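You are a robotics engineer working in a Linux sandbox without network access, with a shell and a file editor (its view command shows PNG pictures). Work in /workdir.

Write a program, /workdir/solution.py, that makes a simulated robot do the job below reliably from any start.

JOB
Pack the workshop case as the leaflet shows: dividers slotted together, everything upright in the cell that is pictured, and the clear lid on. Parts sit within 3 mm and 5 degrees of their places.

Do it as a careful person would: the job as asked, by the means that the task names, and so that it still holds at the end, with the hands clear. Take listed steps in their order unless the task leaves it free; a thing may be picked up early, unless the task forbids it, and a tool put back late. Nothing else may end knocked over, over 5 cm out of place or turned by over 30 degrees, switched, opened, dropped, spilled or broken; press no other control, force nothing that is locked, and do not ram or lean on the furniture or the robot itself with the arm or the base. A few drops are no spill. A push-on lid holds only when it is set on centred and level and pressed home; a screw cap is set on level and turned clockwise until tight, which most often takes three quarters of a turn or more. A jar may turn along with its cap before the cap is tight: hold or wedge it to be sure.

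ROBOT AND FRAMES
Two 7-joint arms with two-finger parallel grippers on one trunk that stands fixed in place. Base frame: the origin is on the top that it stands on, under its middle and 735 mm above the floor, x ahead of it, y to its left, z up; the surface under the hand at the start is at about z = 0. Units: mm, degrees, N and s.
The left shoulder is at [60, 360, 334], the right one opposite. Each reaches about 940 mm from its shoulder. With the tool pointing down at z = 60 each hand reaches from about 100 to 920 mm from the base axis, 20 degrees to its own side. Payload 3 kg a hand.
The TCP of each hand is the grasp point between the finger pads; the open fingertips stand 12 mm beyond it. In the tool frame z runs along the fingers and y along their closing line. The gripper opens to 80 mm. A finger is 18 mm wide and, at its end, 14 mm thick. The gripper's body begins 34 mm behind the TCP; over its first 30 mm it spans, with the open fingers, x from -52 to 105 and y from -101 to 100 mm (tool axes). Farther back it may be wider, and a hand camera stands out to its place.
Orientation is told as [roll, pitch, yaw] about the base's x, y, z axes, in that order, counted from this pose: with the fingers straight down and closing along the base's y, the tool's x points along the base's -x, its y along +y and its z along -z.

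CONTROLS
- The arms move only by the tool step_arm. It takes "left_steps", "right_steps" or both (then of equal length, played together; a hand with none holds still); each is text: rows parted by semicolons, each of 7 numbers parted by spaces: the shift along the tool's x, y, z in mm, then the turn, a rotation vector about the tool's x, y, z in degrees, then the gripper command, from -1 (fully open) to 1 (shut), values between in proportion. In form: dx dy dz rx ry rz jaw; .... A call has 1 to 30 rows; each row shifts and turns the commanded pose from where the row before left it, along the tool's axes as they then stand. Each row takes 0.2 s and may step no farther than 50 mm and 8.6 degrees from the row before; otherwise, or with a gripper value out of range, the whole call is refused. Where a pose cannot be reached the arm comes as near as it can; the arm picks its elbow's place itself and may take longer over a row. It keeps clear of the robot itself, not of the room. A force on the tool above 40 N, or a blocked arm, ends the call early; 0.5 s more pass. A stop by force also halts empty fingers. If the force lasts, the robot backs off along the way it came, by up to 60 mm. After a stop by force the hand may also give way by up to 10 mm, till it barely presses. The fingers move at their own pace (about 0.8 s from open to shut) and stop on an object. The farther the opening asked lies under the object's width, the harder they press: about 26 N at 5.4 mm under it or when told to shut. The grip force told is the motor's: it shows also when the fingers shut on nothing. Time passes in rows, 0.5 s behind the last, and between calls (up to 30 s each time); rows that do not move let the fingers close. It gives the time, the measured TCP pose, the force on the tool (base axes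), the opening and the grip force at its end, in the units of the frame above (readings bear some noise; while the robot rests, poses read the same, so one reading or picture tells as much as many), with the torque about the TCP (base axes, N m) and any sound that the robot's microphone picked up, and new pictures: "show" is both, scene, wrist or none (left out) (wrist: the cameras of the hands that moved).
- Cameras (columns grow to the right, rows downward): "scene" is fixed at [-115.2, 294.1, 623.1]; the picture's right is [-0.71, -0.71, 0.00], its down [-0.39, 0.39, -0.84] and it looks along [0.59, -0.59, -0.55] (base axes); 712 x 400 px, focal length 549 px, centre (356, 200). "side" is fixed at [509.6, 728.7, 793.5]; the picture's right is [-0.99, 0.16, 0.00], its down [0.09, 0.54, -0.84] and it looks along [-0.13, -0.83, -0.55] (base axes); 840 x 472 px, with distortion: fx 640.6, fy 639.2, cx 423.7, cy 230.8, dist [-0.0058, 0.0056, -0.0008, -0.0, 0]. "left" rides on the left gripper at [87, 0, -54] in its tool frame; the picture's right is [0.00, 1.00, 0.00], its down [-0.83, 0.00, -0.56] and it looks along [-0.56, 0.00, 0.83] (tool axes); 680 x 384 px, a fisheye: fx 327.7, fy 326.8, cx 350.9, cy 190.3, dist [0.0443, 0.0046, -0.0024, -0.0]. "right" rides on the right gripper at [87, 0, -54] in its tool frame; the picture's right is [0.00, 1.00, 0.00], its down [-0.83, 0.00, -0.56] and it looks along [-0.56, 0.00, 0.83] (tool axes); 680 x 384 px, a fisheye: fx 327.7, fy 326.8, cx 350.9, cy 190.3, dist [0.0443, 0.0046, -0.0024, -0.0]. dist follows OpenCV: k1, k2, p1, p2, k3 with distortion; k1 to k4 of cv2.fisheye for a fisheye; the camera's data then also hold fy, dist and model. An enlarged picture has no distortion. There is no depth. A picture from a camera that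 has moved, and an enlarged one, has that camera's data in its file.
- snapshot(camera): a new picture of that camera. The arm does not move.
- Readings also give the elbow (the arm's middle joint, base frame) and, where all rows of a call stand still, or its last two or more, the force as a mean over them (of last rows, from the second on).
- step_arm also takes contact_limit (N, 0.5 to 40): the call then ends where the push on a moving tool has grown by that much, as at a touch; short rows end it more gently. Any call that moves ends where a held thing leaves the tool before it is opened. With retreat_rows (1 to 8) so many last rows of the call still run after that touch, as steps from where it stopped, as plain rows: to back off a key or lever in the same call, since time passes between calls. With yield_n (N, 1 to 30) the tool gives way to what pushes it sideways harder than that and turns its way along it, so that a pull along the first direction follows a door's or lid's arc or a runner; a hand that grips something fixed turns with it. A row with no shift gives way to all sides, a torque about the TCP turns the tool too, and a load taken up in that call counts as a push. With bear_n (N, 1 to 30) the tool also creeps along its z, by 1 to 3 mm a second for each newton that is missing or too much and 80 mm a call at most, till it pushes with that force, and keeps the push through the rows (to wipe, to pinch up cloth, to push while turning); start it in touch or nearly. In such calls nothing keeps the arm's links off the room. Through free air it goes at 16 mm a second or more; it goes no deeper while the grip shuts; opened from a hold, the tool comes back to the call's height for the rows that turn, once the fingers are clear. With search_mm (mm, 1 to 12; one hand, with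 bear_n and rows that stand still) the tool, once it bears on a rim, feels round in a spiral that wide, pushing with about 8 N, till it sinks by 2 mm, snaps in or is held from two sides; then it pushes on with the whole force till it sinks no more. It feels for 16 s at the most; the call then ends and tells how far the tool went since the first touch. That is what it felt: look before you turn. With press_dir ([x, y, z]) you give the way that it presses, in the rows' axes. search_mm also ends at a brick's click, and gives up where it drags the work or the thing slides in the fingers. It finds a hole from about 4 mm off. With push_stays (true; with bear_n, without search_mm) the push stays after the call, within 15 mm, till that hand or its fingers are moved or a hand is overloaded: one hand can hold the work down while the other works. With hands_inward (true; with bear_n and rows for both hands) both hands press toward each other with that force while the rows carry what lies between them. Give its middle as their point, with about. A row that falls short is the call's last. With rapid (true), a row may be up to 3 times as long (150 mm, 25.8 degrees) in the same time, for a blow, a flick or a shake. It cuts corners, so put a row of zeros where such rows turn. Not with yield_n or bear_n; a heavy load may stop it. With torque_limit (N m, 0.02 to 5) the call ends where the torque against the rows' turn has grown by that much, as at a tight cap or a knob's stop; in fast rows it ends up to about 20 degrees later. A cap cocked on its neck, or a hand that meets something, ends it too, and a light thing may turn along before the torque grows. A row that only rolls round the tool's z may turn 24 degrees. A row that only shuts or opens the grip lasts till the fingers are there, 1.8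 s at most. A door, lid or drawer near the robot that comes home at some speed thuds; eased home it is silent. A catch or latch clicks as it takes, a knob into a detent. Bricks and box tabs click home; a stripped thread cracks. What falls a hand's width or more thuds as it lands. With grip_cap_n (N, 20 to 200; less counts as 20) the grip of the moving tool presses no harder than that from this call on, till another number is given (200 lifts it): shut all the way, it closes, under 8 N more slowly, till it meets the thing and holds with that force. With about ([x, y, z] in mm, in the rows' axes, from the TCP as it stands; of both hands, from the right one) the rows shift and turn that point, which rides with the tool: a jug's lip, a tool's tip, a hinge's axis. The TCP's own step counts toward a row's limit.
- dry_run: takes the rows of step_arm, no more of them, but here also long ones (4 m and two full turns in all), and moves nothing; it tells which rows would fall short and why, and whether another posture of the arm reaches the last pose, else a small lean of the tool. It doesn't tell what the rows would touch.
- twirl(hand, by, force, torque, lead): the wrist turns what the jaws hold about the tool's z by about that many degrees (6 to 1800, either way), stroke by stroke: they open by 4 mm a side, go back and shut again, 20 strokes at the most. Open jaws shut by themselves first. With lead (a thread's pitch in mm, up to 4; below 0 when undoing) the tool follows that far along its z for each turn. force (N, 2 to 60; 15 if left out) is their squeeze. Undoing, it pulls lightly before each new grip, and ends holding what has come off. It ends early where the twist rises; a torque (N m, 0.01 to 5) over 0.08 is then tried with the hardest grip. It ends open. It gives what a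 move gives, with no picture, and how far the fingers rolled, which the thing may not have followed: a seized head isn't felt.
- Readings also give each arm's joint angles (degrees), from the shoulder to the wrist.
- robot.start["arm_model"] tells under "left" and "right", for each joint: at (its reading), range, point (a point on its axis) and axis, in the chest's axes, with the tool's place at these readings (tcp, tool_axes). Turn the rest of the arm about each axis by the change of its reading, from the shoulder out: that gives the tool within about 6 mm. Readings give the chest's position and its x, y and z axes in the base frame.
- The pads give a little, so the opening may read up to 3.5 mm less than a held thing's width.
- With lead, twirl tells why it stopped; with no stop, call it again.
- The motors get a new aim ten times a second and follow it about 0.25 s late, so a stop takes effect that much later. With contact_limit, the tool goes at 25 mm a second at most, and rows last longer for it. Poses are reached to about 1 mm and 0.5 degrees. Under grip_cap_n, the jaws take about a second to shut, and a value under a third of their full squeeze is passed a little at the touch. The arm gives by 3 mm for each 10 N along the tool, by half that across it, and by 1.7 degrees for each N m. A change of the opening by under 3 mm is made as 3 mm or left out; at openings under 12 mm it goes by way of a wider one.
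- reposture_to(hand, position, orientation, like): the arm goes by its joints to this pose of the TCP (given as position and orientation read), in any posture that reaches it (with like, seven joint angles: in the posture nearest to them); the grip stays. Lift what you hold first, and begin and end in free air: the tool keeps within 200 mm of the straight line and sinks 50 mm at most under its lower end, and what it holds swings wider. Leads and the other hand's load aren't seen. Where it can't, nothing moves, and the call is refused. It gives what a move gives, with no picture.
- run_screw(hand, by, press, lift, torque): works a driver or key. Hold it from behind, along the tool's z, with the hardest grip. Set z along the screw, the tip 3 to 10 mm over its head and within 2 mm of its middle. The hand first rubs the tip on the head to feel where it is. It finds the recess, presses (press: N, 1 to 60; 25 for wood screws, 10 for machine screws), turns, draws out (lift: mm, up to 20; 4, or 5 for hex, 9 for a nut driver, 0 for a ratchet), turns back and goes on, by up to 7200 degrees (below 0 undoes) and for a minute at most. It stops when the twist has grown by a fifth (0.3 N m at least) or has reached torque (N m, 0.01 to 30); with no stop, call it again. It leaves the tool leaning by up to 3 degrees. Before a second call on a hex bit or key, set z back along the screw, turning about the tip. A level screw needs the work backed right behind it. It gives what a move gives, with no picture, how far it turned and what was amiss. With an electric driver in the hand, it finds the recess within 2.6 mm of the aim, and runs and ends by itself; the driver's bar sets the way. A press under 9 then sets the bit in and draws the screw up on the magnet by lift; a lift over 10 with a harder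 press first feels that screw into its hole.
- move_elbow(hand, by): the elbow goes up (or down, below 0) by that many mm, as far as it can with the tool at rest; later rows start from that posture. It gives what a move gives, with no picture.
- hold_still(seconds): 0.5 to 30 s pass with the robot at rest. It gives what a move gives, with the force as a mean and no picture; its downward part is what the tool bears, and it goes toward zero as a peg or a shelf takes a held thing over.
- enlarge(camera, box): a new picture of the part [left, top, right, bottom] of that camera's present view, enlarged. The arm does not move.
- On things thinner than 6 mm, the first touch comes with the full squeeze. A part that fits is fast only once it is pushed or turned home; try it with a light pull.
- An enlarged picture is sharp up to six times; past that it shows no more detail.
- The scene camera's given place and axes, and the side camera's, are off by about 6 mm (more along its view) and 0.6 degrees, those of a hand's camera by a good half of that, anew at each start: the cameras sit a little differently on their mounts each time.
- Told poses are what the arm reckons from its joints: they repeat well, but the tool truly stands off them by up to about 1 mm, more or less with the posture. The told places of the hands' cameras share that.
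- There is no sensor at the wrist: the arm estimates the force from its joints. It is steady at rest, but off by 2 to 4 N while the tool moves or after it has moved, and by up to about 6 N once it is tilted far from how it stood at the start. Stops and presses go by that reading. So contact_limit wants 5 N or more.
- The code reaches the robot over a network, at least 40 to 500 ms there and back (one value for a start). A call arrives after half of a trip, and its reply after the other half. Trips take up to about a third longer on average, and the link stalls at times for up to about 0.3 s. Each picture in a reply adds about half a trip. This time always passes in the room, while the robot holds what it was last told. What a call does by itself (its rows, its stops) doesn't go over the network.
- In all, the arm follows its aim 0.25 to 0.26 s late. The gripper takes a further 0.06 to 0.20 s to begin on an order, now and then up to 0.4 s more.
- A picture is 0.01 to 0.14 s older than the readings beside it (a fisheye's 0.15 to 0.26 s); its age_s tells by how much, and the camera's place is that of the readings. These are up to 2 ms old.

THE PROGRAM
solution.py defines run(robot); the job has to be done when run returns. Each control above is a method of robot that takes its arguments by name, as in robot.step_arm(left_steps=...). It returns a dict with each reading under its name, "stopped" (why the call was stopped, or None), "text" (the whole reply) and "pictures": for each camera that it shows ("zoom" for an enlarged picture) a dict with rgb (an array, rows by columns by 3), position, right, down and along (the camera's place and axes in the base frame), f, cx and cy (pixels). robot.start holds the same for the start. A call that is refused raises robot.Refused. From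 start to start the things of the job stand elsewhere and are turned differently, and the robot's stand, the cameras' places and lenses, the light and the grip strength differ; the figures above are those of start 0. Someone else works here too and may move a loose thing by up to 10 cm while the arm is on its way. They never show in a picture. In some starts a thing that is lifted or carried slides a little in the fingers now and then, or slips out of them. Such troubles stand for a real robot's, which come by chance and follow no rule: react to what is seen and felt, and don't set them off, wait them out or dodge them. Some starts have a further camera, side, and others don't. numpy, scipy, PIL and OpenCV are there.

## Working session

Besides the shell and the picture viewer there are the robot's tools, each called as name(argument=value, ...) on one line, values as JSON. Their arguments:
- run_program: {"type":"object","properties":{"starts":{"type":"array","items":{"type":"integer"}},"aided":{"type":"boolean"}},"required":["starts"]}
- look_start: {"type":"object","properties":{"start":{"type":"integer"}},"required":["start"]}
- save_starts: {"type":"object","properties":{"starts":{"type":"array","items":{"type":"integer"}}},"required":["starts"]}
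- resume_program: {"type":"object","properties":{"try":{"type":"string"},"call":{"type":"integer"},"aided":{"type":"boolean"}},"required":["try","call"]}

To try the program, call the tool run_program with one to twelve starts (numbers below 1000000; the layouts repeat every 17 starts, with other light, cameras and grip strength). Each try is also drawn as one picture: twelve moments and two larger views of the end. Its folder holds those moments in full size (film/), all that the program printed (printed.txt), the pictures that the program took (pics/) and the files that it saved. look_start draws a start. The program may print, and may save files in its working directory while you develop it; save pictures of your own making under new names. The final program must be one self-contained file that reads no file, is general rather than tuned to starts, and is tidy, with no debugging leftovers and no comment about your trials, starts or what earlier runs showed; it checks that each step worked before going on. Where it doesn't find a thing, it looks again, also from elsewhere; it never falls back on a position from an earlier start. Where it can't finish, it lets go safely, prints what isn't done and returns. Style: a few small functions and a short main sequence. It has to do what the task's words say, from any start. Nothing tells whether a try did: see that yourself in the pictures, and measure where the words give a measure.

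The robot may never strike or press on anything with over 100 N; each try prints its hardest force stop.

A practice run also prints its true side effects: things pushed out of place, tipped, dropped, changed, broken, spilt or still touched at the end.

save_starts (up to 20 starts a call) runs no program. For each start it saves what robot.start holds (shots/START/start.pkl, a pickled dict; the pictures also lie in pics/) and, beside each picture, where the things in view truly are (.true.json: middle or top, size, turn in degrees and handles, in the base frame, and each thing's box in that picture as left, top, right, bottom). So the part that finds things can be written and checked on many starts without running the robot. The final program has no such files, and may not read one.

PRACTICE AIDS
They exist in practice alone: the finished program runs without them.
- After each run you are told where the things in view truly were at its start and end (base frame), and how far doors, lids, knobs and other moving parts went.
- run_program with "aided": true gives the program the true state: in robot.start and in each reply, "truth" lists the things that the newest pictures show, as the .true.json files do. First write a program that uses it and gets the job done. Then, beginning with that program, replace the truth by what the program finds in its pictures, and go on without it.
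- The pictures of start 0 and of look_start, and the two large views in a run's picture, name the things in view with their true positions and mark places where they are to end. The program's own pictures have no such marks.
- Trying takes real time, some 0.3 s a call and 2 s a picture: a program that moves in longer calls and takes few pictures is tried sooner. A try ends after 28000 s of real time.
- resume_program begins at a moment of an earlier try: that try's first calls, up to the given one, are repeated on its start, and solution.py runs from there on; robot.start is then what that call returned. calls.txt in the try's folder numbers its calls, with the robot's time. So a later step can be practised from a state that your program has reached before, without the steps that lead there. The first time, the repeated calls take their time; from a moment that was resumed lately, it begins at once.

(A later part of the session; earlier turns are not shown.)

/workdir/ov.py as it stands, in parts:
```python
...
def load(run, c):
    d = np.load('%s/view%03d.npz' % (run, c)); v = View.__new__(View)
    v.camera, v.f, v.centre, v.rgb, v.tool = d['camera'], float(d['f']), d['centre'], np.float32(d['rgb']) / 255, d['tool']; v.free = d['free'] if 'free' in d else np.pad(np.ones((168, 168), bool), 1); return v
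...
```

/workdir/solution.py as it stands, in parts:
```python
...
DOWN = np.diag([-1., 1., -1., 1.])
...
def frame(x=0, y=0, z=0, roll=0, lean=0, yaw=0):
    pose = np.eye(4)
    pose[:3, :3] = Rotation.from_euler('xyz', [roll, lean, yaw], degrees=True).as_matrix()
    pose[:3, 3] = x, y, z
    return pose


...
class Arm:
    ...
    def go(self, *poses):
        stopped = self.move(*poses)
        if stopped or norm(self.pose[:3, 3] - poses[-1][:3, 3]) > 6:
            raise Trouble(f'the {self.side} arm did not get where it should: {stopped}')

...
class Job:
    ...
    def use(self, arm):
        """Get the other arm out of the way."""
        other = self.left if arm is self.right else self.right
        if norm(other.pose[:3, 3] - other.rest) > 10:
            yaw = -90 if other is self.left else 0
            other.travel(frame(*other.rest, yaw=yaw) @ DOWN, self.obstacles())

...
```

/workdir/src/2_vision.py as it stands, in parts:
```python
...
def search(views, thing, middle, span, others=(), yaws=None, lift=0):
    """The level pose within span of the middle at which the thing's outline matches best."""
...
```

```bash
cd /workdir; cat src/5_job.py src/9_debug.py; cat solution.py | tail -60
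```

```text
# ---------------------------------------------------------------- the job

STANDING = np.array([4, 4, .4, .15, .15, 4])    # how far the figures of a standing thing may be off
ROUGHLY = np.array([5, 5, 5, 1, 1, 3])          # the same, seen by a camera that is not yet calibrated


def apart(thing, a, b):
    """How far the thing's corners lie from each other in the two poses: sideways and in height."""
    points = thing.corners() * (not thing.round)
    gaps = apply(a, points) - apply(b, points)
    return norm(gaps[:, :2], axis=1).max(), np.abs(gaps[:, 2]).max()


def find(views, thing, others=(), slack=STANDING, lifts=(0,)):
    """Find the thing anywhere on the board; None if it is not there."""
    pose, score = max((search(views, thing, (350, -370), (210, 320), others, None, lift) for lift in lifts),
                      key=lambda found: found[1])
    view = min(views, key=lambda v: norm(v.camera[:2, 3] - pose[:2, 3]) - 1000 * v.share(thing, pose))
    return fit(view, thing, pose, slack)[0] if score > .3 else None


def refind(view, thing, span, slack=STANDING, lifts=(0,)):
    """Measure the thing within span of where it was last seen; None if it is not there."""
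    *middle, _, _, _, yaw = figures(thing.pose)
    yaws = [yaw] if thing.round else yaw + min(3, 180 / norm(thing.size[:2])) * np.arange(-span // 4, span // 4 + 1)
    pose, _ = max((search([view], thing, middle, span, (), yaws, lift) for lift in lifts), key=lambda found: found[1])
    pose, support = fit(view, thing, pose, slack)
    return pose if support > .4 else None


def slot_in(arm, seat):
    """Set a divider on the rim beside its grooves, sweep it across them end by end, and press it home."""
    def goal(along, across, lift):
        return seat @ frame(along, across, lift) @ inv(arm.grip)

    def height():
        return (inv(seat) @ arm.pose @ arm.grip)[2, 3]

    arm.go(goal(0, -2.5, CASE_DEPTH + 4))
    touched = arm.move(goal(0, -2.5, CASE_DEPTH - 5), step=1, contact_limit=6)
    rim = height()
    corners = [(1, -2.5), (1, 2.5), (-1, 2.5), (-1, -2.5)] * 2
    note('rim', figures(inv(seat) @ arm.pose @ arm.grip), bool(touched))
    if touched:
        arm.move(*[goal(*corner, rim - 1 - (k + 1) // 2) for k, corner in enumerate(corners)],
                 goal(0, 0, rim - 6), step=1)
        for _ in range(2):
            arm.move(goal(0, 0, rim - CASE_DEPTH - 4), step=2.5, contact_limit=8)
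            stop = height()
            note('sunk', rim - stop)
            if rim - stop > CASE_DEPTH - 2.5:
                return True
            arm.move(*[goal(x, y / 2, stop - 1 - k / 2) for k, (x, y) in enumerate(corners)], step=1)
    arm.go(raised(arm.pose, CASE_DEPTH + 20 - height()))
    for along in (-5, 5):    # the divider may have swung in the fingers: level it on the rim
        arm.move(*[goal(along, -5, CASE_DEPTH + lift) for lift in (20, 0, 0, 20)], step=8)
    return False


def lower_in(arm, seat, drop):
    """Lower a part to its seat, or as near to it as the fingers get."""
    above = arm.pose
    arm.move(raised(seat, drop or -3) @ inv(arm.grip), step=3, contact_limit=6)
    note('left', figures(inv(seat) @ arm.pose @ arm.grip), drop)
    if (arm.pose @ arm.grip)[2, 3] - seat[2, 3] < drop + 3:
        return True
    arm.go(raised(above, 15))
    return False


class Job:
    def __init__(self, robot):
        self.right = Arm(robot, 'right', (60, -360, 334), (-135, 135), (450, -560, 300), (420, -380, 230),
                         ((0, 16), (-55, 36), (55, 36)))
        self.left = Arm(robot, 'left', (60, 360, 334), (-275, 55), (400, 250, 360), (400, -150, 230),
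                        ((-90, 4), (-180, 8), (-260, 28)))
        self.case, self.parts, self.leaflet, self.room = make_case(), make_parts(), make_leaflet(), make_room()
        self.packed, self.area, self.surveys = [], None, 0

    def obstacles(self, *but):
        loads = self.left.load, self.right.load
        return [thing for thing in (self.room, self.leaflet, self.case, *self.parts)
                if thing.pose is not None and thing not in but + loads]

    def loose(self):
        return [part for part in self.parts if part not in (*self.packed, self.left.load, self.right.load)]

    def use(self, arm):
        """Get the other arm out of the way."""
        other = self.left if arm is self.right else self.right
        if norm(other.pose[:3, 3] - other.rest) > 10:
            yaw = -90 if other is self.left else 0
            other.travel(frame(*other.rest, yaw=yaw) @ DOWN, self.obstacles())

    def locate(self, thing, pose):
        """Note where a thing is. The case has its front toward the robot, and takes its contents along."""
        if pose is None:
            raise Trouble(f'the {thing.name} is not where it was looked for')
        if thing is self.case:
            pose = pose if pose[0, 1] > 0 else pose @ frame(yaw=180)
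            for part in self.packed:
                part.pose = pose @ inv(thing.pose) @ part.pose
        thing.pose = pose

    def overview(self, ys):
        """Pictures of the board from above, each time from a slightly different place."""
        self.use(self.right)
        x, shift = ((425, 0), (455, 35), (405, -35))[self.surveys % 3]
        views = []
        for y in np.add(ys, shift):
            self.right.travel(frame(x, y, 310, lean=28) @ DOWN, self.obstacles())
            views.append(self.right.look(np.array([(110, y - 230, 40), (590, y + 230, 40)])))
        return views

    def case_seen(self, view):
        """The case with only those of its edges that the parts in it do not hide."""
        case = copy(self.case)
        if self.packed:
            boxes = [part.box(part.pose) for part in self.packed if part.width > 5]
            case.edges = case.edges[view.past(boxes, apply(case.pose, case.edges[:, :3]))]
        return case

    def survey(self):
        """Look the whole board over and note where everything is."""
        self.surveys += 1
        if not self.right.calibrated:
            self.locate(self.case, find(self.overview([-370]), self.case, (), ROUGHLY, (-6, 0, 6)))
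            self.calibrate(self.right)
        views = self.overview([-540, -370, -200])
        if self.leaflet.pose is None:
            self.leaflet.pose = search(views, self.leaflet, (550, -370), 80, (), np.arange(-15, 15, .5))[0]
        self.locate(self.case, find(views, self.case_seen(views[1])))
        found = [self.case]
        for part in self.loose():
            pose = find(views, part, found)
            if pose is not None or part.pose is None:
                self.locate(part, pose)
                found.append(part)
            else:
                note('lost', part.name)
        if self.area is None:
            self.area = np.vstack([apply(thing.pose, thing.corners()) for thing in found])[:, :2]

    def find_case(self, arm):
        """Measure the case from close by; returns the view and how far the case has moved."""
        view, expected = arm.look(apply(self.case.pose, self.case.corners())), self.case.pose
        self.locate(self.case, refind(view, self.case_seen(view), 8))
        return view, apart(self.case, self.case.pose, expected)[0]

    def calibrate(self, arm):
        """Work out how the hand's camera sits from how it sees the case from three sides."""
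        self.use(arm)
        seen = []
        for yaw, lean in arm.outlooks:
            pose = frame(*self.case.pose[:3, 3], 0, lean, yaw) @ DOWN
            pose = pose @ frame(*-apply(arm.eye, np.array([[0, 0, 230]]))[0])
            arm.travel(arm.nearest_clear(pose, self.obstacles()), self.obstacles())
            view = arm.look(apply(self.case.pose, self.case.corners(15)))
            pose = refind(view, self.case, 20, ROUGHLY, range(-12, 13, 3))
            if pose is None:
                raise Trouble('the case is not where it was')
            seen.append((view.camera, inv(view.camera) @ pose))

        def misfit(x):
            case = frame(x[6], x[7], BOARD + self.case.size[2], yaw=x[8])
            errors = [figures(inv(case) @ camera @ frame(*x[:6]) @ pose) for camera, pose in seen]
            return np.r_[(errors / np.repeat((.4, .1), 3)).ravel(), x[:6] / np.repeat((4, .5), 3)]

        result = least_squares(misfit, np.r_[np.zeros(6), figures(pose)[[0, 1, 5]]])
        note('mount', result.x[:6], np.abs(result.fun).max())
        if np.abs(result.fun).max() > 5:
            raise Trouble('the views of the case do not agree')
        arm.mount, arm.calibrated = frame(*result.x[:6]), True

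    def pick(self, part, plan):
        arm, grip = plan.arm, frame(yaw=plan.twist) @ plan.grip
        if not arm.calibrated:
            self.calibrate(arm)
        self.use(arm)
        arm.gap = part.width + 12
        arm.travel(raised(part.pose @ grip, 50), self.obstacles())
        expected = part.pose
        self.locate(part, refind(arm.look(apply(part.pose, part.corners(12))), part, 12))
        if apart(part, part.pose, expected)[0] > 5:
            raise Trouble(f'the {part.name} has been moved')
        arm.go(raised(part.pose @ grip, 45))
        if arm.move(part.pose @ grip, step=5, contact_limit=7):
            note('short', (arm.pose - part.pose @ grip)[:3, 3])
        if (arm.pose - part.pose @ grip)[2, 3] > 3:
            raise Trouble(f'something is in the way of the {part.name}')
        arm.set_gap(0)
        arm.load, arm.grip = part, inv(arm.pose) @ part.pose @ frame(yaw=plan.twist)
        arm.grip[1, 3] = 0
        arm.go(raised(arm.pose, 50))
        if not arm.holds():
            raise Trouble(f'the fingers did not close on the {part.name}')

    def sight(self, arm):
        """Measure where the case is, and how the held part sits in the fingers."""
        part = arm.load
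        outline = apply(arm.grip, part.corners(5))
        outline[:, 0] = np.maximum(outline[:, 0], -40)
        slack = np.array([2, 2, 2, 1, 1, 2] if part.size[0] < 60 else [1.5, 1, 1, .05, .3, 1])
        pose, support = fit(arm.look(apply(arm.pose, outline), True), part, arm.pose @ arm.grip, slack)
        if support < .3 or not arm.holds():
            raise Trouble(f'the {part.name} is not seen in the hand')
        arm.grip = inv(arm.pose) @ pose
        if self.find_case(arm)[1] > 6:
            raise Trouble('the case has been moved')

    def put_in(self, arm, turn, drop):
        part = arm.load
        place = part.place @ turn
        entry = max(part.size[2] - place[2, 3], drop)

        def goal(lift):
            return raised(self.case.pose @ place, lift) @ inv(arm.grip)

        self.use(arm)
        arm.travel(goal(entry + 30), self.obstacles())
        for _ in range(3):
            self.sight(arm)
            arm.go(goal(entry + 8))
            self.sight(arm)
            arm.go(goal(entry + 4))
            seat = self.case.pose @ place
            if slot_in(arm, seat) if part.width < 5 else lower_in(arm, seat, drop):
                break
        else:
            raise Trouble(f'the {part.name} does not go in')
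        if part.name == 'lid':
            for limit in (10, 10, 10):
                arm.move(raised(arm.pose, -6), step=1, contact_limit=limit)
                note('press', figures(inv(seat) @ arm.pose @ arm.grip), arm.robot.hold_still(seconds=.5)[arm.side + '_wrist_force'])
        arm.release()
        part.pose = self.case.pose @ place
        self.packed.append(part)
        if len(self.packed) == 4:
            self.case.edges = np.vstack([self.case.edges, *(
                np.c_[apply(p.place, p.edges[:, :3]), p.edges[:, 3:] @ p.place[:3, :3].T][p.edges[:, 4] != 0]
                for p in self.packed)])
        view, _ = self.find_case(arm)
        fit(view, part, part.pose, np.array([2, 2, 3, 2, 2, 3]))

    def free_spots(self, part):
        """Where on the board the part could stand with room around it, the nearest spots first."""
        yaw, margin = figures(self.case.pose)[5], 11 if part.size[0] < 60 else 3
        half = np.abs(apply(frame(yaw=yaw), part.corners())[:, :2]).max(0)
        spots = product(*(np.arange(low, high, 12) for low, high in
                          zip(self.area.min(0) + half, self.area.max(0) - half)))
        ground = np.array(list(product(*(np.linspace(-h, h, int(h)) for h in half + margin), [0])))
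        for spot in sorted(spots, key=lambda s: norm(s - part.pose[:2, 3])):
            covers = (depth_inside(block, thing.pose, ground + (*spot, 0))
                      for thing in self.obstacles(part) for block in thing.blocks)
            if not any(np.any((inside > -1) & (top > BOARD + 1)) for inside, top in covers):
                yield frame(*spot, BOARD + part.size[2], yaw=yaw)

    def plan(self, part, target=None, moved=None, to=None):
        """A grip that brings the part to the target, or else to its place, if one thing were moved or gone."""
        obstacles, start = self.obstacles(part, moved), part.pose
        if moved is part:
            start = to
        elif to is not None:
            obstacles.append(copy(moved))
            obstacles[-1].pose = to
        arms = (self.left, self.right) if part.size[0] > 200 else (self.right, self.left)
        return plan_grip(arms, part, start, self.case.pose @ part.place if target is None else target, obstacles)

    def make_way(self, part):
        """Shift the part to where it can be gripped better, or a thing that keeps the hand from it."""
        movable = [thing for thing in self.loose() if thing.width > 5]
        movable.sort(key=lambda thing: norm(thing.pose[:2, 3] - part.pose[:2, 3]))
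        for target, thing in product((None, part.pose), movable):
            helps = target is None if thing is part else self.plan(part, target, thing)
            for spot in self.free_spots(thing) if helps and self.plan(thing, thing.pose) else ():
                plan = self.plan(part, target, thing, spot) and self.plan(thing, spot)
                if plan:
                    self.pick(thing, plan)
                    self.set_down(plan.arm, [spot])
                    return
        raise Trouble(f'no grip brings the {part.name} to its place')

    def set_down(self, arm, spots=()):
        """Set the held part down on the board, at one of these spots or else at the nearest free one."""
        part = arm.load
        for spot in chain(spots, self.free_spots(part)):
            turn, drop = plan_release(arm, spot, self.obstacles()) or (None, np.inf)
            if drop < 1:
                self.use(arm)
                arm.travel(raised(spot @ turn, 52) @ inv(arm.grip), self.obstacles())
                if lower_in(arm, spot @ turn, 0):
                    part.pose = spot @ turn
                    arm.release()
                    return
                break
        raise Trouble(f'there is no room to set the {part.name} down')

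    def pack(self, part):
        """One try at bringing the part to its place, or at least nearer to it."""
        arm = next((arm for arm in (self.left, self.right) if arm.load), None)
        if arm is None:
            plan = self.plan(part)
            if plan is None:
                return self.make_way(part)
            self.pick(part, plan)
            arm = plan.arm
        way = arm.load is part and plan_release(arm, self.case.pose @ part.place, self.obstacles())
        if way:
            self.put_in(arm, *way)
        else:
            self.set_down(arm)

    def withdraw(self):
        """Raise both hands clear; an empty one opens first."""
        for arm in (self.left, self.right):
            if arm.load and not arm.holds():
                arm.load = None
                arm.set_gap(arm.opening + 8)
            arm.move(raised(arm.pose, max(140 - arm.pose[2, 3], 0)))


def run(robot):
    job, unsure = Job(robot), True
    for part in job.parts:
        for _ in range(8):
            try:
                if unsure:
                    job.withdraw()
                    job.survey()
                    unsure = False
                job.pack(part)
            except Trouble as trouble:
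                print(trouble)
                unsure = True
            if part in job.packed:
                break
        else:
            break
    job.withdraw()
    job.use(job.left), job.use(job.right)


# DEBUG
import pickle, time, traceback
np.set_printoptions(precision=2, suppress=True, linewidth=220)
LOG = []; TRUTH = {}; OUT = open('log.txt', 'w'); N = [0]; NOW = [0]; JOB = []
def say(*a): print(*a, file=OUT, flush=True)
def note(*a): say('   note', *[round(x, 1) if isinstance(x, float) else x for x in a])
TN = {'case': 'workshop case', 'lid': 'clear lid'}
def tr(thing, pose):
    w = TN.get(thing.name, thing.name).split()
    c = [t for t in TRUTH.get('t', []) if w[0] in t['name'] and w[-1] in t['name']]
    if not c: return ''
    t = min(c, key=lambda t: norm(np.array(t['centre'][:2]) - pose[:2, 3]))
    return 'TRUE %s top %s yaw %s tilt %s' % (t['centre'][:2], t['foot_top_z'][1], t['yaw'], t['tilt'])
class Proxy:
    def __init__(s, r): s.r = r; s.start = r.start; s.Refused = r.Refused
    def __getattr__(s, n):
        def f(**k):
            r = getattr(s.r, n)(**k); N[0] += 1; NOW[0] = r.get('t', NOW[0])
            if r.get('truth') and r.get('pictures'):
                t = r['truth']; TRUTH['t'] = t['things'] if isinstance(t, dict) else t
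            if r.get('stopped'): say('   !stop call', N[0], r['stopped'][:110])
            for line in r.get('text', '').split('\n'):
                if any(w in line for w in ('sound', 'heard', 'microphone', 'click', 'thud')): say('   !sound call', N[0], line[:150])
            return r
        return f
_fit = fit
def fit(view, thing, pose, slack, window=3):
    p, s = _fit(view, thing, pose, slack, window); views = [view]
    LOG.append(dict(call=views[0].call, calls=[v.call for v in views], name=thing.name, camera=views[0].camera, start=pose, pose=p, slack=slack, support=s))
    if not QUIET[0]: say('   fit', views[0].call, thing.name, figures(p), 'd', figures(inv(pose) @ p), 'sup %.2f' % s, 'score %.2f' % SCORE[0], tr(thing, p))
    LOG[-1].update(score=SCORE[0], true=tr(thing, p), quiet=QUIET[0]); SCORE[0] = 0
    return p, s
_search = search
def search(views, thing, *a, **k):
    p, s = _search(views, thing, *a, **k)
    SCORE[0] = max(SCORE[0], s)
    return p, s
QUIET = [0]; SCORE = [0]
_look = Arm.look
def look(s, *a):
    v = _look(s, *a); v.call = N[0]; v.tool = s.pose
    np.savez_compressed('view%03d.npz' % N[0], rgb=np.uint8(v.rgb * 255 + .5), camera=v.camera, f=v.f, centre=v.centre, tool=s.pose, free=v.free)
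    return v
Arm.look = look
def wrap(name, quiet=0):
    old = getattr(Job, name)
    def new(s, *a, **k):
        d = []
        for x in a:
            if isinstance(x, Thing): d.append(x.name)
            if isinstance(x, Arm): d.append('%s %s gap %.1f' % (x.side, x.load and x.load.name, x.opening))
            if isinstance(x, Plan):
                g = x.grip; d.append('%s yaw %.0f lean %.0f off %s twist %s' % (x.arm.side, x.arm.heading(a[0].pose @ g), figures(g @ DOWN)[4], g[:2, 3], x.twist))
        if name == 'put_in': d.append('yaw %.0f drop %.1f' % (a[0].heading(s.case.pose @ a[0].load.place @ a[1] @ inv(a[0].grip)), a[2]))
        if name not in ('sight', 'pack'): say('%s [call %d t %.0f]' % (name, N[0], NOW[0]), *d)
        QUIET[0] += quiet
        try: r = old(s, *a, **k)
        except Trouble as t:
            if name in ('pack', 'survey'): say('   TROUBLE call', N[0], t)
            raise
        finally: QUIET[0] -= quiet
        if name == 'survey': say('    ', '; '.join('%s %s' % (p.name[:8], figures(p.pose)[[0, 1, 5]].round(1)) for p in [s.leaflet, s.case] + s.parts if p not in s.packed))
        return r
    setattr(Job, name, new)
for n_ in ('calibrate', 'pick', 'put_in', 'set_down', 'make_way', 'sight', 'pack'): wrap(n_)
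wrap('survey', 1)
_run = run
def run(robot):
    t0 = time.time()
    try: _run(Proxy(robot))
    except Exception: say(traceback.format_exc()); print('EXC', traceback.format_exc()[-200:])
    finally: pickle.dump(LOG, open('log.pkl', 'wb')); say('END t', NOW[0], 'calls', N[0], 'real %.0f' % (time.time() - t0))
            self.put_in(arm, *way)
        else:
            self.set_down(arm)

    def withdraw(self):
        """Raise both hands clear; an empty one opens first."""
        for arm in (self.left, self.right):
            if arm.load and not arm.holds():
                arm.load = None
                arm.set_gap(arm.opening + 8)
            arm.move(raised(arm.pose, max(140 - arm.pose[2, 3], 0)))


def run(robot):
    job, unsure = Job(robot), True
    for part in job.parts:
        for _ in range(8):
            try:
                if unsure:
                    job.withdraw()
                    job.survey()
                    unsure = False
                job.pack(part)
            except Trouble as trouble:
                print(trouble)
                unsure = True
            if part in job.packed:
                break
        else:
            break
    job.withdraw()
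    job.use(job.left), job.use(job.right)

np.set_printoptions(precision=0, suppress=True, linewidth=200)
def run(robot):
    O = open('log.txt', 'w')
    class R: pass
    import types
    st = dict(robot.start); st['pictures'] = {s: robot.snapshot(camera=s)['pictures'][s] for s in ('left', 'right')}
    class P:
        start = st
        def __getattr__(s, n): return getattr(robot, n)
    job = Job(P()); L, Rr = job.left, job.right
    print(robot.start['text'][:900], file=O)
    def dry(arm, *poses):
        poses = (arm.pose, *poses); rows = []
        for a, b in zip(poses, poses[1:]):
            turn = Rotation.from_matrix(a[:3, :3].T @ b[:3, :3]).as_rotvec(degrees=True); shift = a[:3, :3].T @ (b[:3, 3] - a[:3, 3])
            rows.append(' '.join('%.2f' % v for v in (*shift, *turn, -1)))
        return robot.dry_run(**{arm.side + '_steps': ';'.join(rows)})['text']
    L.go(frame(400, -250, 200, yaw=-100) @ DOWN)
    for rest in [(450, -560, 300, 0), (450, -560, 450, 0), (300, -560, 450, 0), (600, -500, 450, 0)]:
        Rr.go(frame(*rest[:3], yaw=rest[3]) @ DOWN)
        for yaw, lean, y, z in ((-270, 16, -335, 40), (-270, 16, -335, 100), (-90, 4, -330, 180), (-90, 8, -335, 40)):
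            res = []
            for x in (290, 270, 250, 235, 220):
                t = dry(L, frame(400, -250, 200, 0, lean, (yaw - 100) / 2) @ DOWN, frame(400, -250, 200, 0, lean, yaw) @ DOWN, frame(x, y, z, 0, lean, yaw) @ DOWN)
                ok = 'every row' in t; res.append('%d:%s' % (x, ok))
                if not ok: res.append(t[:230]); break
            print(rest, yaw, lean, z, *res, file=O, flush=True)
```

```bash
cd /workdir; cat mk.sh; ./mk.sh final; cat >> solution.py <<'EOF'

import re, pickle
def run(robot):
    O = open('log.txt', 'w')
    job = Job(robot); L, Rr = job.left, job.right
    def dry(arm, *poses):
        poses = (arm.pose, *poses); rows = []
        for a, b in zip(poses, poses[1:]):
            turn = Rotation.from_matrix(a[:3, :3].T @ b[:3, :3]).as_rotvec(degrees=True); shift = a[:3, :3].T @ (b[:3, 3] - a[:3, 3])
            rows.append(' '.join('%.2f' % v for v in (*shift, *turn, -1)))
        return robot.dry_run(**{arm.side + '_steps': ';'.join(rows)})
    job.use(L)
    L.go(frame(400, -250, 200, yaw=-100) @ DOWN)
    data = []
    first = True
    for yaw in (-270, -90, -180, -225):
        for lean in (0, 16, 36):
            for y in (-420, -360, -335, -300, -270):
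                for z in (40, 120, 200):
                    r = dry(L, frame(400, -250, 200, 0, lean, (yaw - 100) / 2) @ DOWN, frame(400, -250, 200, 0, lean, yaw) @ DOWN, frame(340, y, z, 0, lean, yaw) @ DOWN, frame(180, y, z, 0, lean, yaw) @ DOWN)
                    if first: print({k: v for k, v in r.items() if k != 'pictures'}, file=O); first = False
                    data.append(('left', yaw, lean, y, z, r['text']))
                    print('left', yaw, lean, y, z, r['text'][:130], file=O, flush=True)
    pickle.dump(data, open('data.pkl', 'wb'))
EOF
```

```text
#!/bin/bash
cd /workdir; cat src/[1-5]_*.py > solution.py; [ "$1" = final ] || cat src/9_debug.py >> solution.py; python3 -m py_compile solution.py; wc -l solution.py
877 solution.py
```

run_program(starts=[1], aided=true)

```text
start 1: the program ran to its end; ended at 53 s after 182 calls; force stops 0; side effects: none; picture: runs/021_start1/film.png
truly, at the start (base frame, mm): workshop case middle [250.0, -363.0, 25.0], turned -89.0 degrees; long divider middle [343.0, -197.0, 22.0], turned 1.0 degrees; short divider middle [397.0, -146.0, 22.0], turned 1.0 degrees; short divider middle [396.0, -96.0, 22.0], turned 1.0 degrees; short divider middle [262.0, -148.0, 22.0], turned 1.0 degrees; pink note cube middle [437.0, -541.0, 31.0], turned -89.0 degrees; yellow note cube middle [273.0, -625.0, 31.0], turned -89.0 degrees; green note cube middle [187.0, -544.0, 31.0], turned -89.0 degrees; blue note cube middle [438.0, -623.0, 31.0], turned -89.0 degrees; pin tub middle [355.0, -624.0, 31.0], turned -89.0 degrees; timer middle [272.0, -543.0, 28.0], turned -89.0 degrees; magnet tub middle [171.0, -96.0, 31.0], turned -89.0 degrees; red sticker roll middle [354.0, -542.0, 19.0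], turned -89.0 degrees; green sticker roll middle [188.0, -626.0, 19.0], turned -89.0 degrees; clear lid middle [410.0, -361.0, 37.0], turned -89.0 degrees; blue ink cartridge middle [487.0, 15.0, 60.0], turned -90.0 degrees
truly, at the end (base frame, mm): workshop case middle [250.0, -363.0, 25.0], turned -89.0 degrees; long divider middle [343.0, -197.0, 22.0], turned 1.0 degrees; short divider middle [397.0, -146.0, 22.0], turned 1.0 degrees; short divider middle [396.0, -96.0, 22.0], turned 1.0 degrees; short divider middle [262.0, -148.0, 22.0], turned 1.0 degrees; pink note cube middle [437.0, -541.0, 31.0], turned -89.0 degrees; yellow note cube middle [273.0, -625.0, 31.0], turned -89.0 degrees; green note cube middle [187.0, -544.0, 31.0], turned -89.0 degrees; blue note cube middle [438.0, -623.0, 31.0], turned -89.0 degrees; pin tub middle [355.0, -624.0, 31.0], turned -89.0 degrees; timer middle [272.0, -543.0, 28.0], turned -89.0 degrees; magnet tub middle [171.0, -96.0, 31.0], turned -89.0 degrees; red sticker roll middle [354.0, -542.0, 19.0], turned -89.0 degrees; green sticker roll middle [188.0, -626.0, 19.0], turned -89.0 degrees; clear lid middle [410.0, -361.0, 37.0], turned -89.0 degrees; green work board middle [310.0, -362.0, 9.0], turned -89.0 degrees
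```

```bash
cd /workdir; head -1 runs/021_start1/log.txt | cut -c1-600; python3 - <<'EOF'
import pickle,re
d=pickle.load(open('runs/021_start1/data.pkl','rb'))
import collections
T=collections.OrderedDict()
for s,yaw,lean,y,z,t in d:
    m=re.search(r'row (\d): ([^;]*); short by ([\d.]+) mm and ([\d.]+)',t)
    if m:
        why='B' if 'body' in m[2] else 'A' if 'other' in m[2] else m[2][:14]
        v='%s%s:%3.0f'%(m[1],why,180+float(m[3]))
    else: v='ok' if 'every' in t else t[:30]
    T.setdefault((yaw,lean,z),[]).append(v)
print('y: -420 -360 -335 -300 -270')
for k,v in T.items(): print(k,*['%-12s'%x for x in v])
EOF
```

```text
{'stopped': None, 'text': 'left hand would fall short: row 3, 4 (row 3: the arm is stretched; short by 40.0 mm and 0.0 degrees; no clear posture reaches the last pose from here)', 'left hand would fall short': 'row 3, 4 (row 3: the arm is stretched; short by 40.0 mm and 0.0 degrees; no clear posture reaches the last pose from here)', 'truth': [{'name': 'workshop case', 'centre': [250.0, -363.0, 25.0], 'size': [241.0, 129.0, 34.0], 'yaw': -89.0, 'tilt': 0, 'foot_top_z': [8.0, 42.0]}, {'name': 'long divider', 'centre': [343.0, -197.0, 22.0], 'size': [226.0, 3.0, 28.0], 'yaw': 1.0, 'tilt': 0, 'fo
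y: -420 -360 -335 -300 -270
(-270, 0, 40) 3the arm is str:220 4B:264       4B:263       4B:255       4B:236      
(-270, 0, 120) 3the arm is str:208 4A:300       4A:270       4A:220       4A:215      
(-270, 0, 200) 3the arm is str:210 4A:280       4A:260       4A:258       4A:256      
(-270, 16, 40) 4B:256       4B:264       4B:261       4B:249       4B:219      
(-270, 16, 120) 4A:290       4B:255       4B:248       4B:224       4B:185      
(-270, 16, 200) 4A:290       4A:269       4A:255       4A:256       4A:249      
(-270, 36, 40) 4B:260       4B:263       4B:258       4B:235       4B:188      
(-270, 36, 120) 4B:260       4B:259       4B:249       4B:224       4B:188      
(-270, 36, 200) 4A:238       4A:250       4A:251       4A:236       ok          
(-90, 0, 40) 3the arm is str:219 4A:270       4B:265       4B:254       4B:234      
(-90, 0, 120) 3the arm is str:207 4A:290       4A:270       4A:218       4A:215      
(-90, 0, 200) 3the arm is str:210 4A:280       4A:258       4A:268       4A:261      
(-90, 16, 40) 3the arm is str:313 3the arm is str:231 4A:270       4B:270       4A:268      
(-90, 16, 120) 3the arm is str:292 3the arm is str:216 4A:310       4A:290       4A:260      
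(-90, 16, 200) 3the arm is str:286 3the arm is str:217 4A:282       4A:260       4A:270      
(-90, 36, 40) 2the arm is str:181 2the arm is str:181 2the arm is str:181 2the arm is str:181 2the arm is str:181
(-90, 36, 120) 2the arm is str:181 2the arm is str:181 2the arm is str:181 2the arm is str:181 2the arm is str:181
(-90, 36, 200) 2the arm is str:181 2the arm is str:181 2the arm is str:181 2the arm is str:181 2the arm is str:181
(-180, 0, 40) 3the arm is str:218 4A:220       4A:219       4A:208       4A:198      
(-180, 0, 120) 3the arm is str:208 4A:290       4A:270       4A:219       4A:220      
(-180, 0, 200) 3the arm is str:210 4A:280       4A:250       4A:219       4A:216      
(-180, 16, 40) 3the arm is str:193 4A:247       4A:257       4A:261       4A:254      
(-180, 16, 120) 3A:217       4A:330       4A:309       4A:285       4A:281      
(-180, 16, 200) 3A:225       4A:340       4A:320       4A:270       4A:265      
(-180, 36, 40) 3B:210       4B:299       4B:295       4B:284       4A:272      
(-180, 36, 120) 3A:260       3A:240       3A:237       3A:225       3A:215      
(-180, 36, 200) 3A:282       3A:231       3A:210       3A:195       3A:188      
(-225, 0, 40) 3the arm is str:217 4A:244       4B:241       4B:246       4B:242      
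(-225, 0, 120) 3the arm is str:208 4A:290       4A:269       4A:219       4A:215      
(-225, 0, 200) 3the arm is str:210 4A:280       4A:250       4A:240       4A:250      
(-225, 16, 40) 4A:230       4B:264       4B:266       4B:260       4B:250      
(-225, 16, 120) 4A:310       4A:279       4A:264       4A:256       4A:240      
(-225, 16, 200) 3A:190       4A:290       4A:258       4A:266       4A:269      
(-225, 36, 40) 4B:276       4B:292       4B:287       4B:272       4B:255      
(-225, 36, 120) 4A:315       4A:310       4A:294       4A:261       4B:252      
(-225, 36, 200) 4A:317       4A:304       4A:296       4A:271       4A:269      
```

View /workdir/runs/021_start1/film.png

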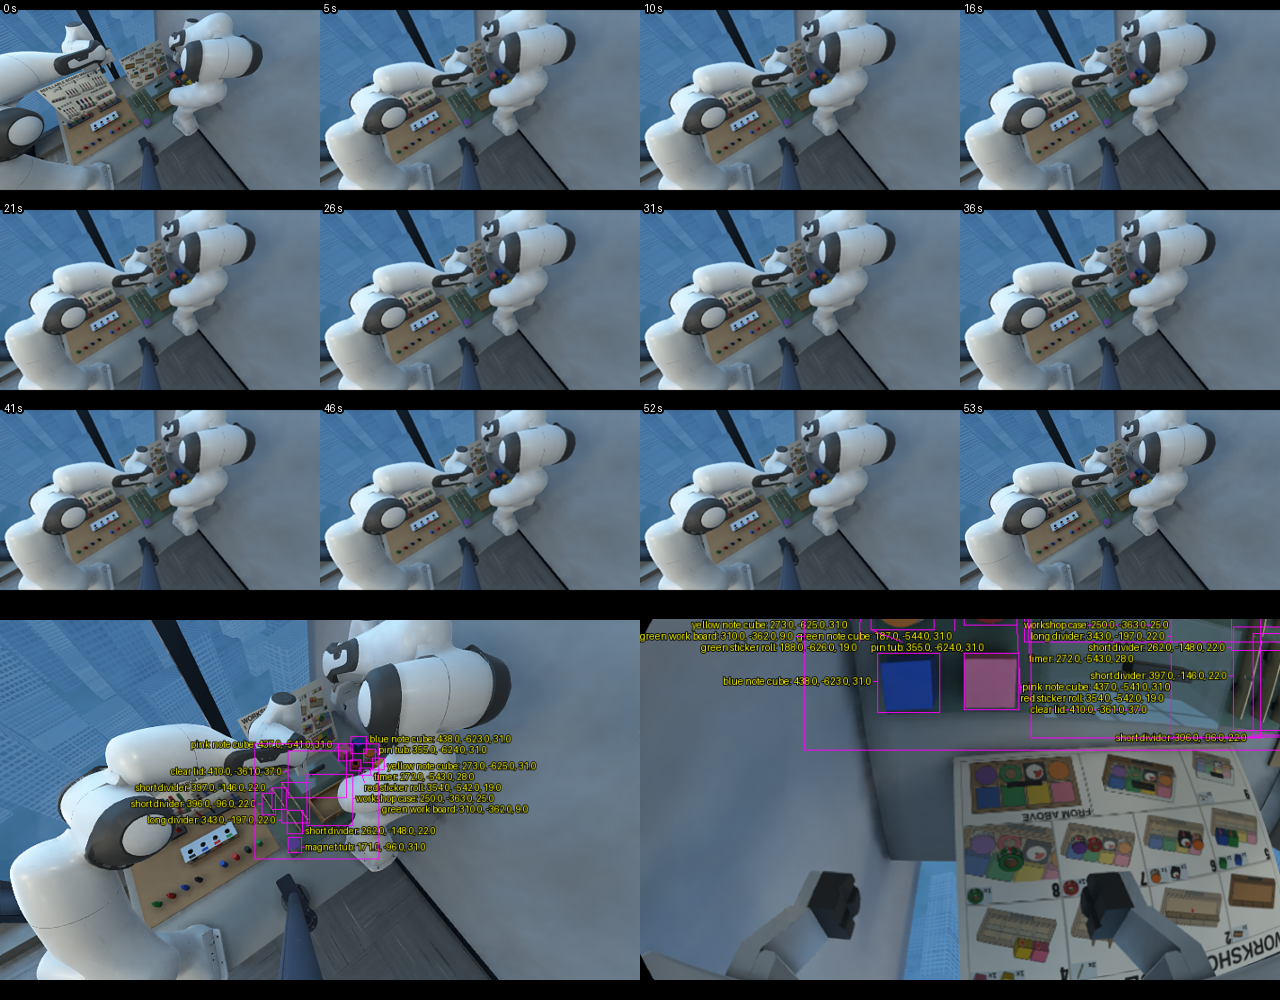

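```bash
cd /workdir; ls runs; cat lg.sh; grep -l "moved\|not where" runs/*/log.txt 2>/dev/null; for f in runs/01[2-9]*/log.txt; do echo "== $f"; grep -n "TROUBLE\|END" $f | head -5; done; ls runs/019_start8 | head -8; tail -5 runs/019_start8/calls.txt | cut -c1-200
```

```text
002_start1
003_start0
004_start0
005_start0
006_start1
007_start1
008_start0
009_start0
010_start6
011_start0
011_start1
011_start10
011_start11
011_start2
011_start3
011_start4
011_start5
011_start6
011_start7
011_start8
011_start9
012_start6
013_start6
014_start6
015_start6
016_start6
016_start7
017_start6
017_start7
018_start7
019_start1
019_start4
019_start8
020_start1
021_start1
#!/bin/bash
# lg.sh run [from-pattern]: short log
sed -n "/${2:-^pick}/,\$p" runs/$1*/log.txt | grep -v "^  File\|^    \|!stop.*changed by as much" | sed -E 's/ +/ /g; s/\[ /[/g; s/ d \[[^]]*\]//' | cut -c1-190
runs/015_start6/log.txt
runs/017_start7/log.txt
runs/018_start7/log.txt
runs/019_start8/log.txt
== runs/013_start6/log.txt
36:   TROUBLE in put_in the long divider does not go in
54:END t 103.4 calls 59 real 90
== runs/014_start6/log.txt
== runs/015_start6/log.txt
78:   TROUBLE in pick the pink cube is not where it was
84:   TROUBLE in pick something is in the way of the pink cube
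130:   TROUBLE in put_in the pink cube does not go in
148:END t 307.1 calls 192 real 353
== runs/016_start6/log.txt
58:   TROUBLE in put_in the long divider does not go in
76:END t 217.4 calls 97 real 336
== runs/016_start7/log.txt
16:   TROUBLE in calibrate the views of the case do not agree
34:END t 69.5 calls 32 real 63
== runs/017_start6/log.txt
13:   TROUBLE call 39 something is in the way of the long divider
16:   TROUBLE call 51 no grip brings the long divider to its place
19:   TROUBLE call 62 no grip brings the long divider to its place
22:   TROUBLE call 73 no grip brings the long divider to its place
25:   TROUBLE call 84 no grip brings the long divider to its place
== runs/017_start7/log.txt
103:   TROUBLE call 252 the case is not where it was looked for
105:   TROUBLE call 263 the lid is not where it was looked for
107:   TROUBLE call 274 the lid is not where it was looked for
109:   TROUBLE call 285 the lid is not where it was looked for
111:   TROUBLE call 296 the lid is not where it was looked for
== runs/018_start7/log.txt
5:   TROUBLE call 24 the lid is not to be seen
168:   TROUBLE call 406 something is in the way of the lid
177:   TROUBLE call 432 the case is not where it was looked for
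184:   TROUBLE call 450 the case is not where it was looked for
187:   TROUBLE call 462 the case is not to be seen
== runs/019_start1/log.txt
7:   TROUBLE call 26 the left arm did not get where it should: None
12:   TROUBLE call 40 the left arm did not get where it should: None
17:   TROUBLE call 54 the left arm did not get where it should: None
22:   TROUBLE call 68 the left arm did not get where it should: None
27:   TROUBLE call 82 the left arm did not get where it should: None
== runs/019_start4/log.txt
7:   TROUBLE call 26 the left arm did not get where it should: None
12:   TROUBLE call 40 the left arm did not get where it should: None
17:   TROUBLE call 54 the left arm did not get where it should: None
23:   TROUBLE call 71 the left arm did not get where it should: None
29:   TROUBLE call 88 the left arm did not get where it should: None
== runs/019_start8/log.txt
177:   TROUBLE call 421 the case is not where it was looked for
178:END t 566.8 calls 424 real 667
calls.txt
film
film.png
log.pkl
log.txt
pics
printed.txt
solution.py
420 558.6 s hold_still
421 558.7 s enlarge
422 559.6 s step_arm
423 560.4 s step_arm
424 566.8 s step_arm
```

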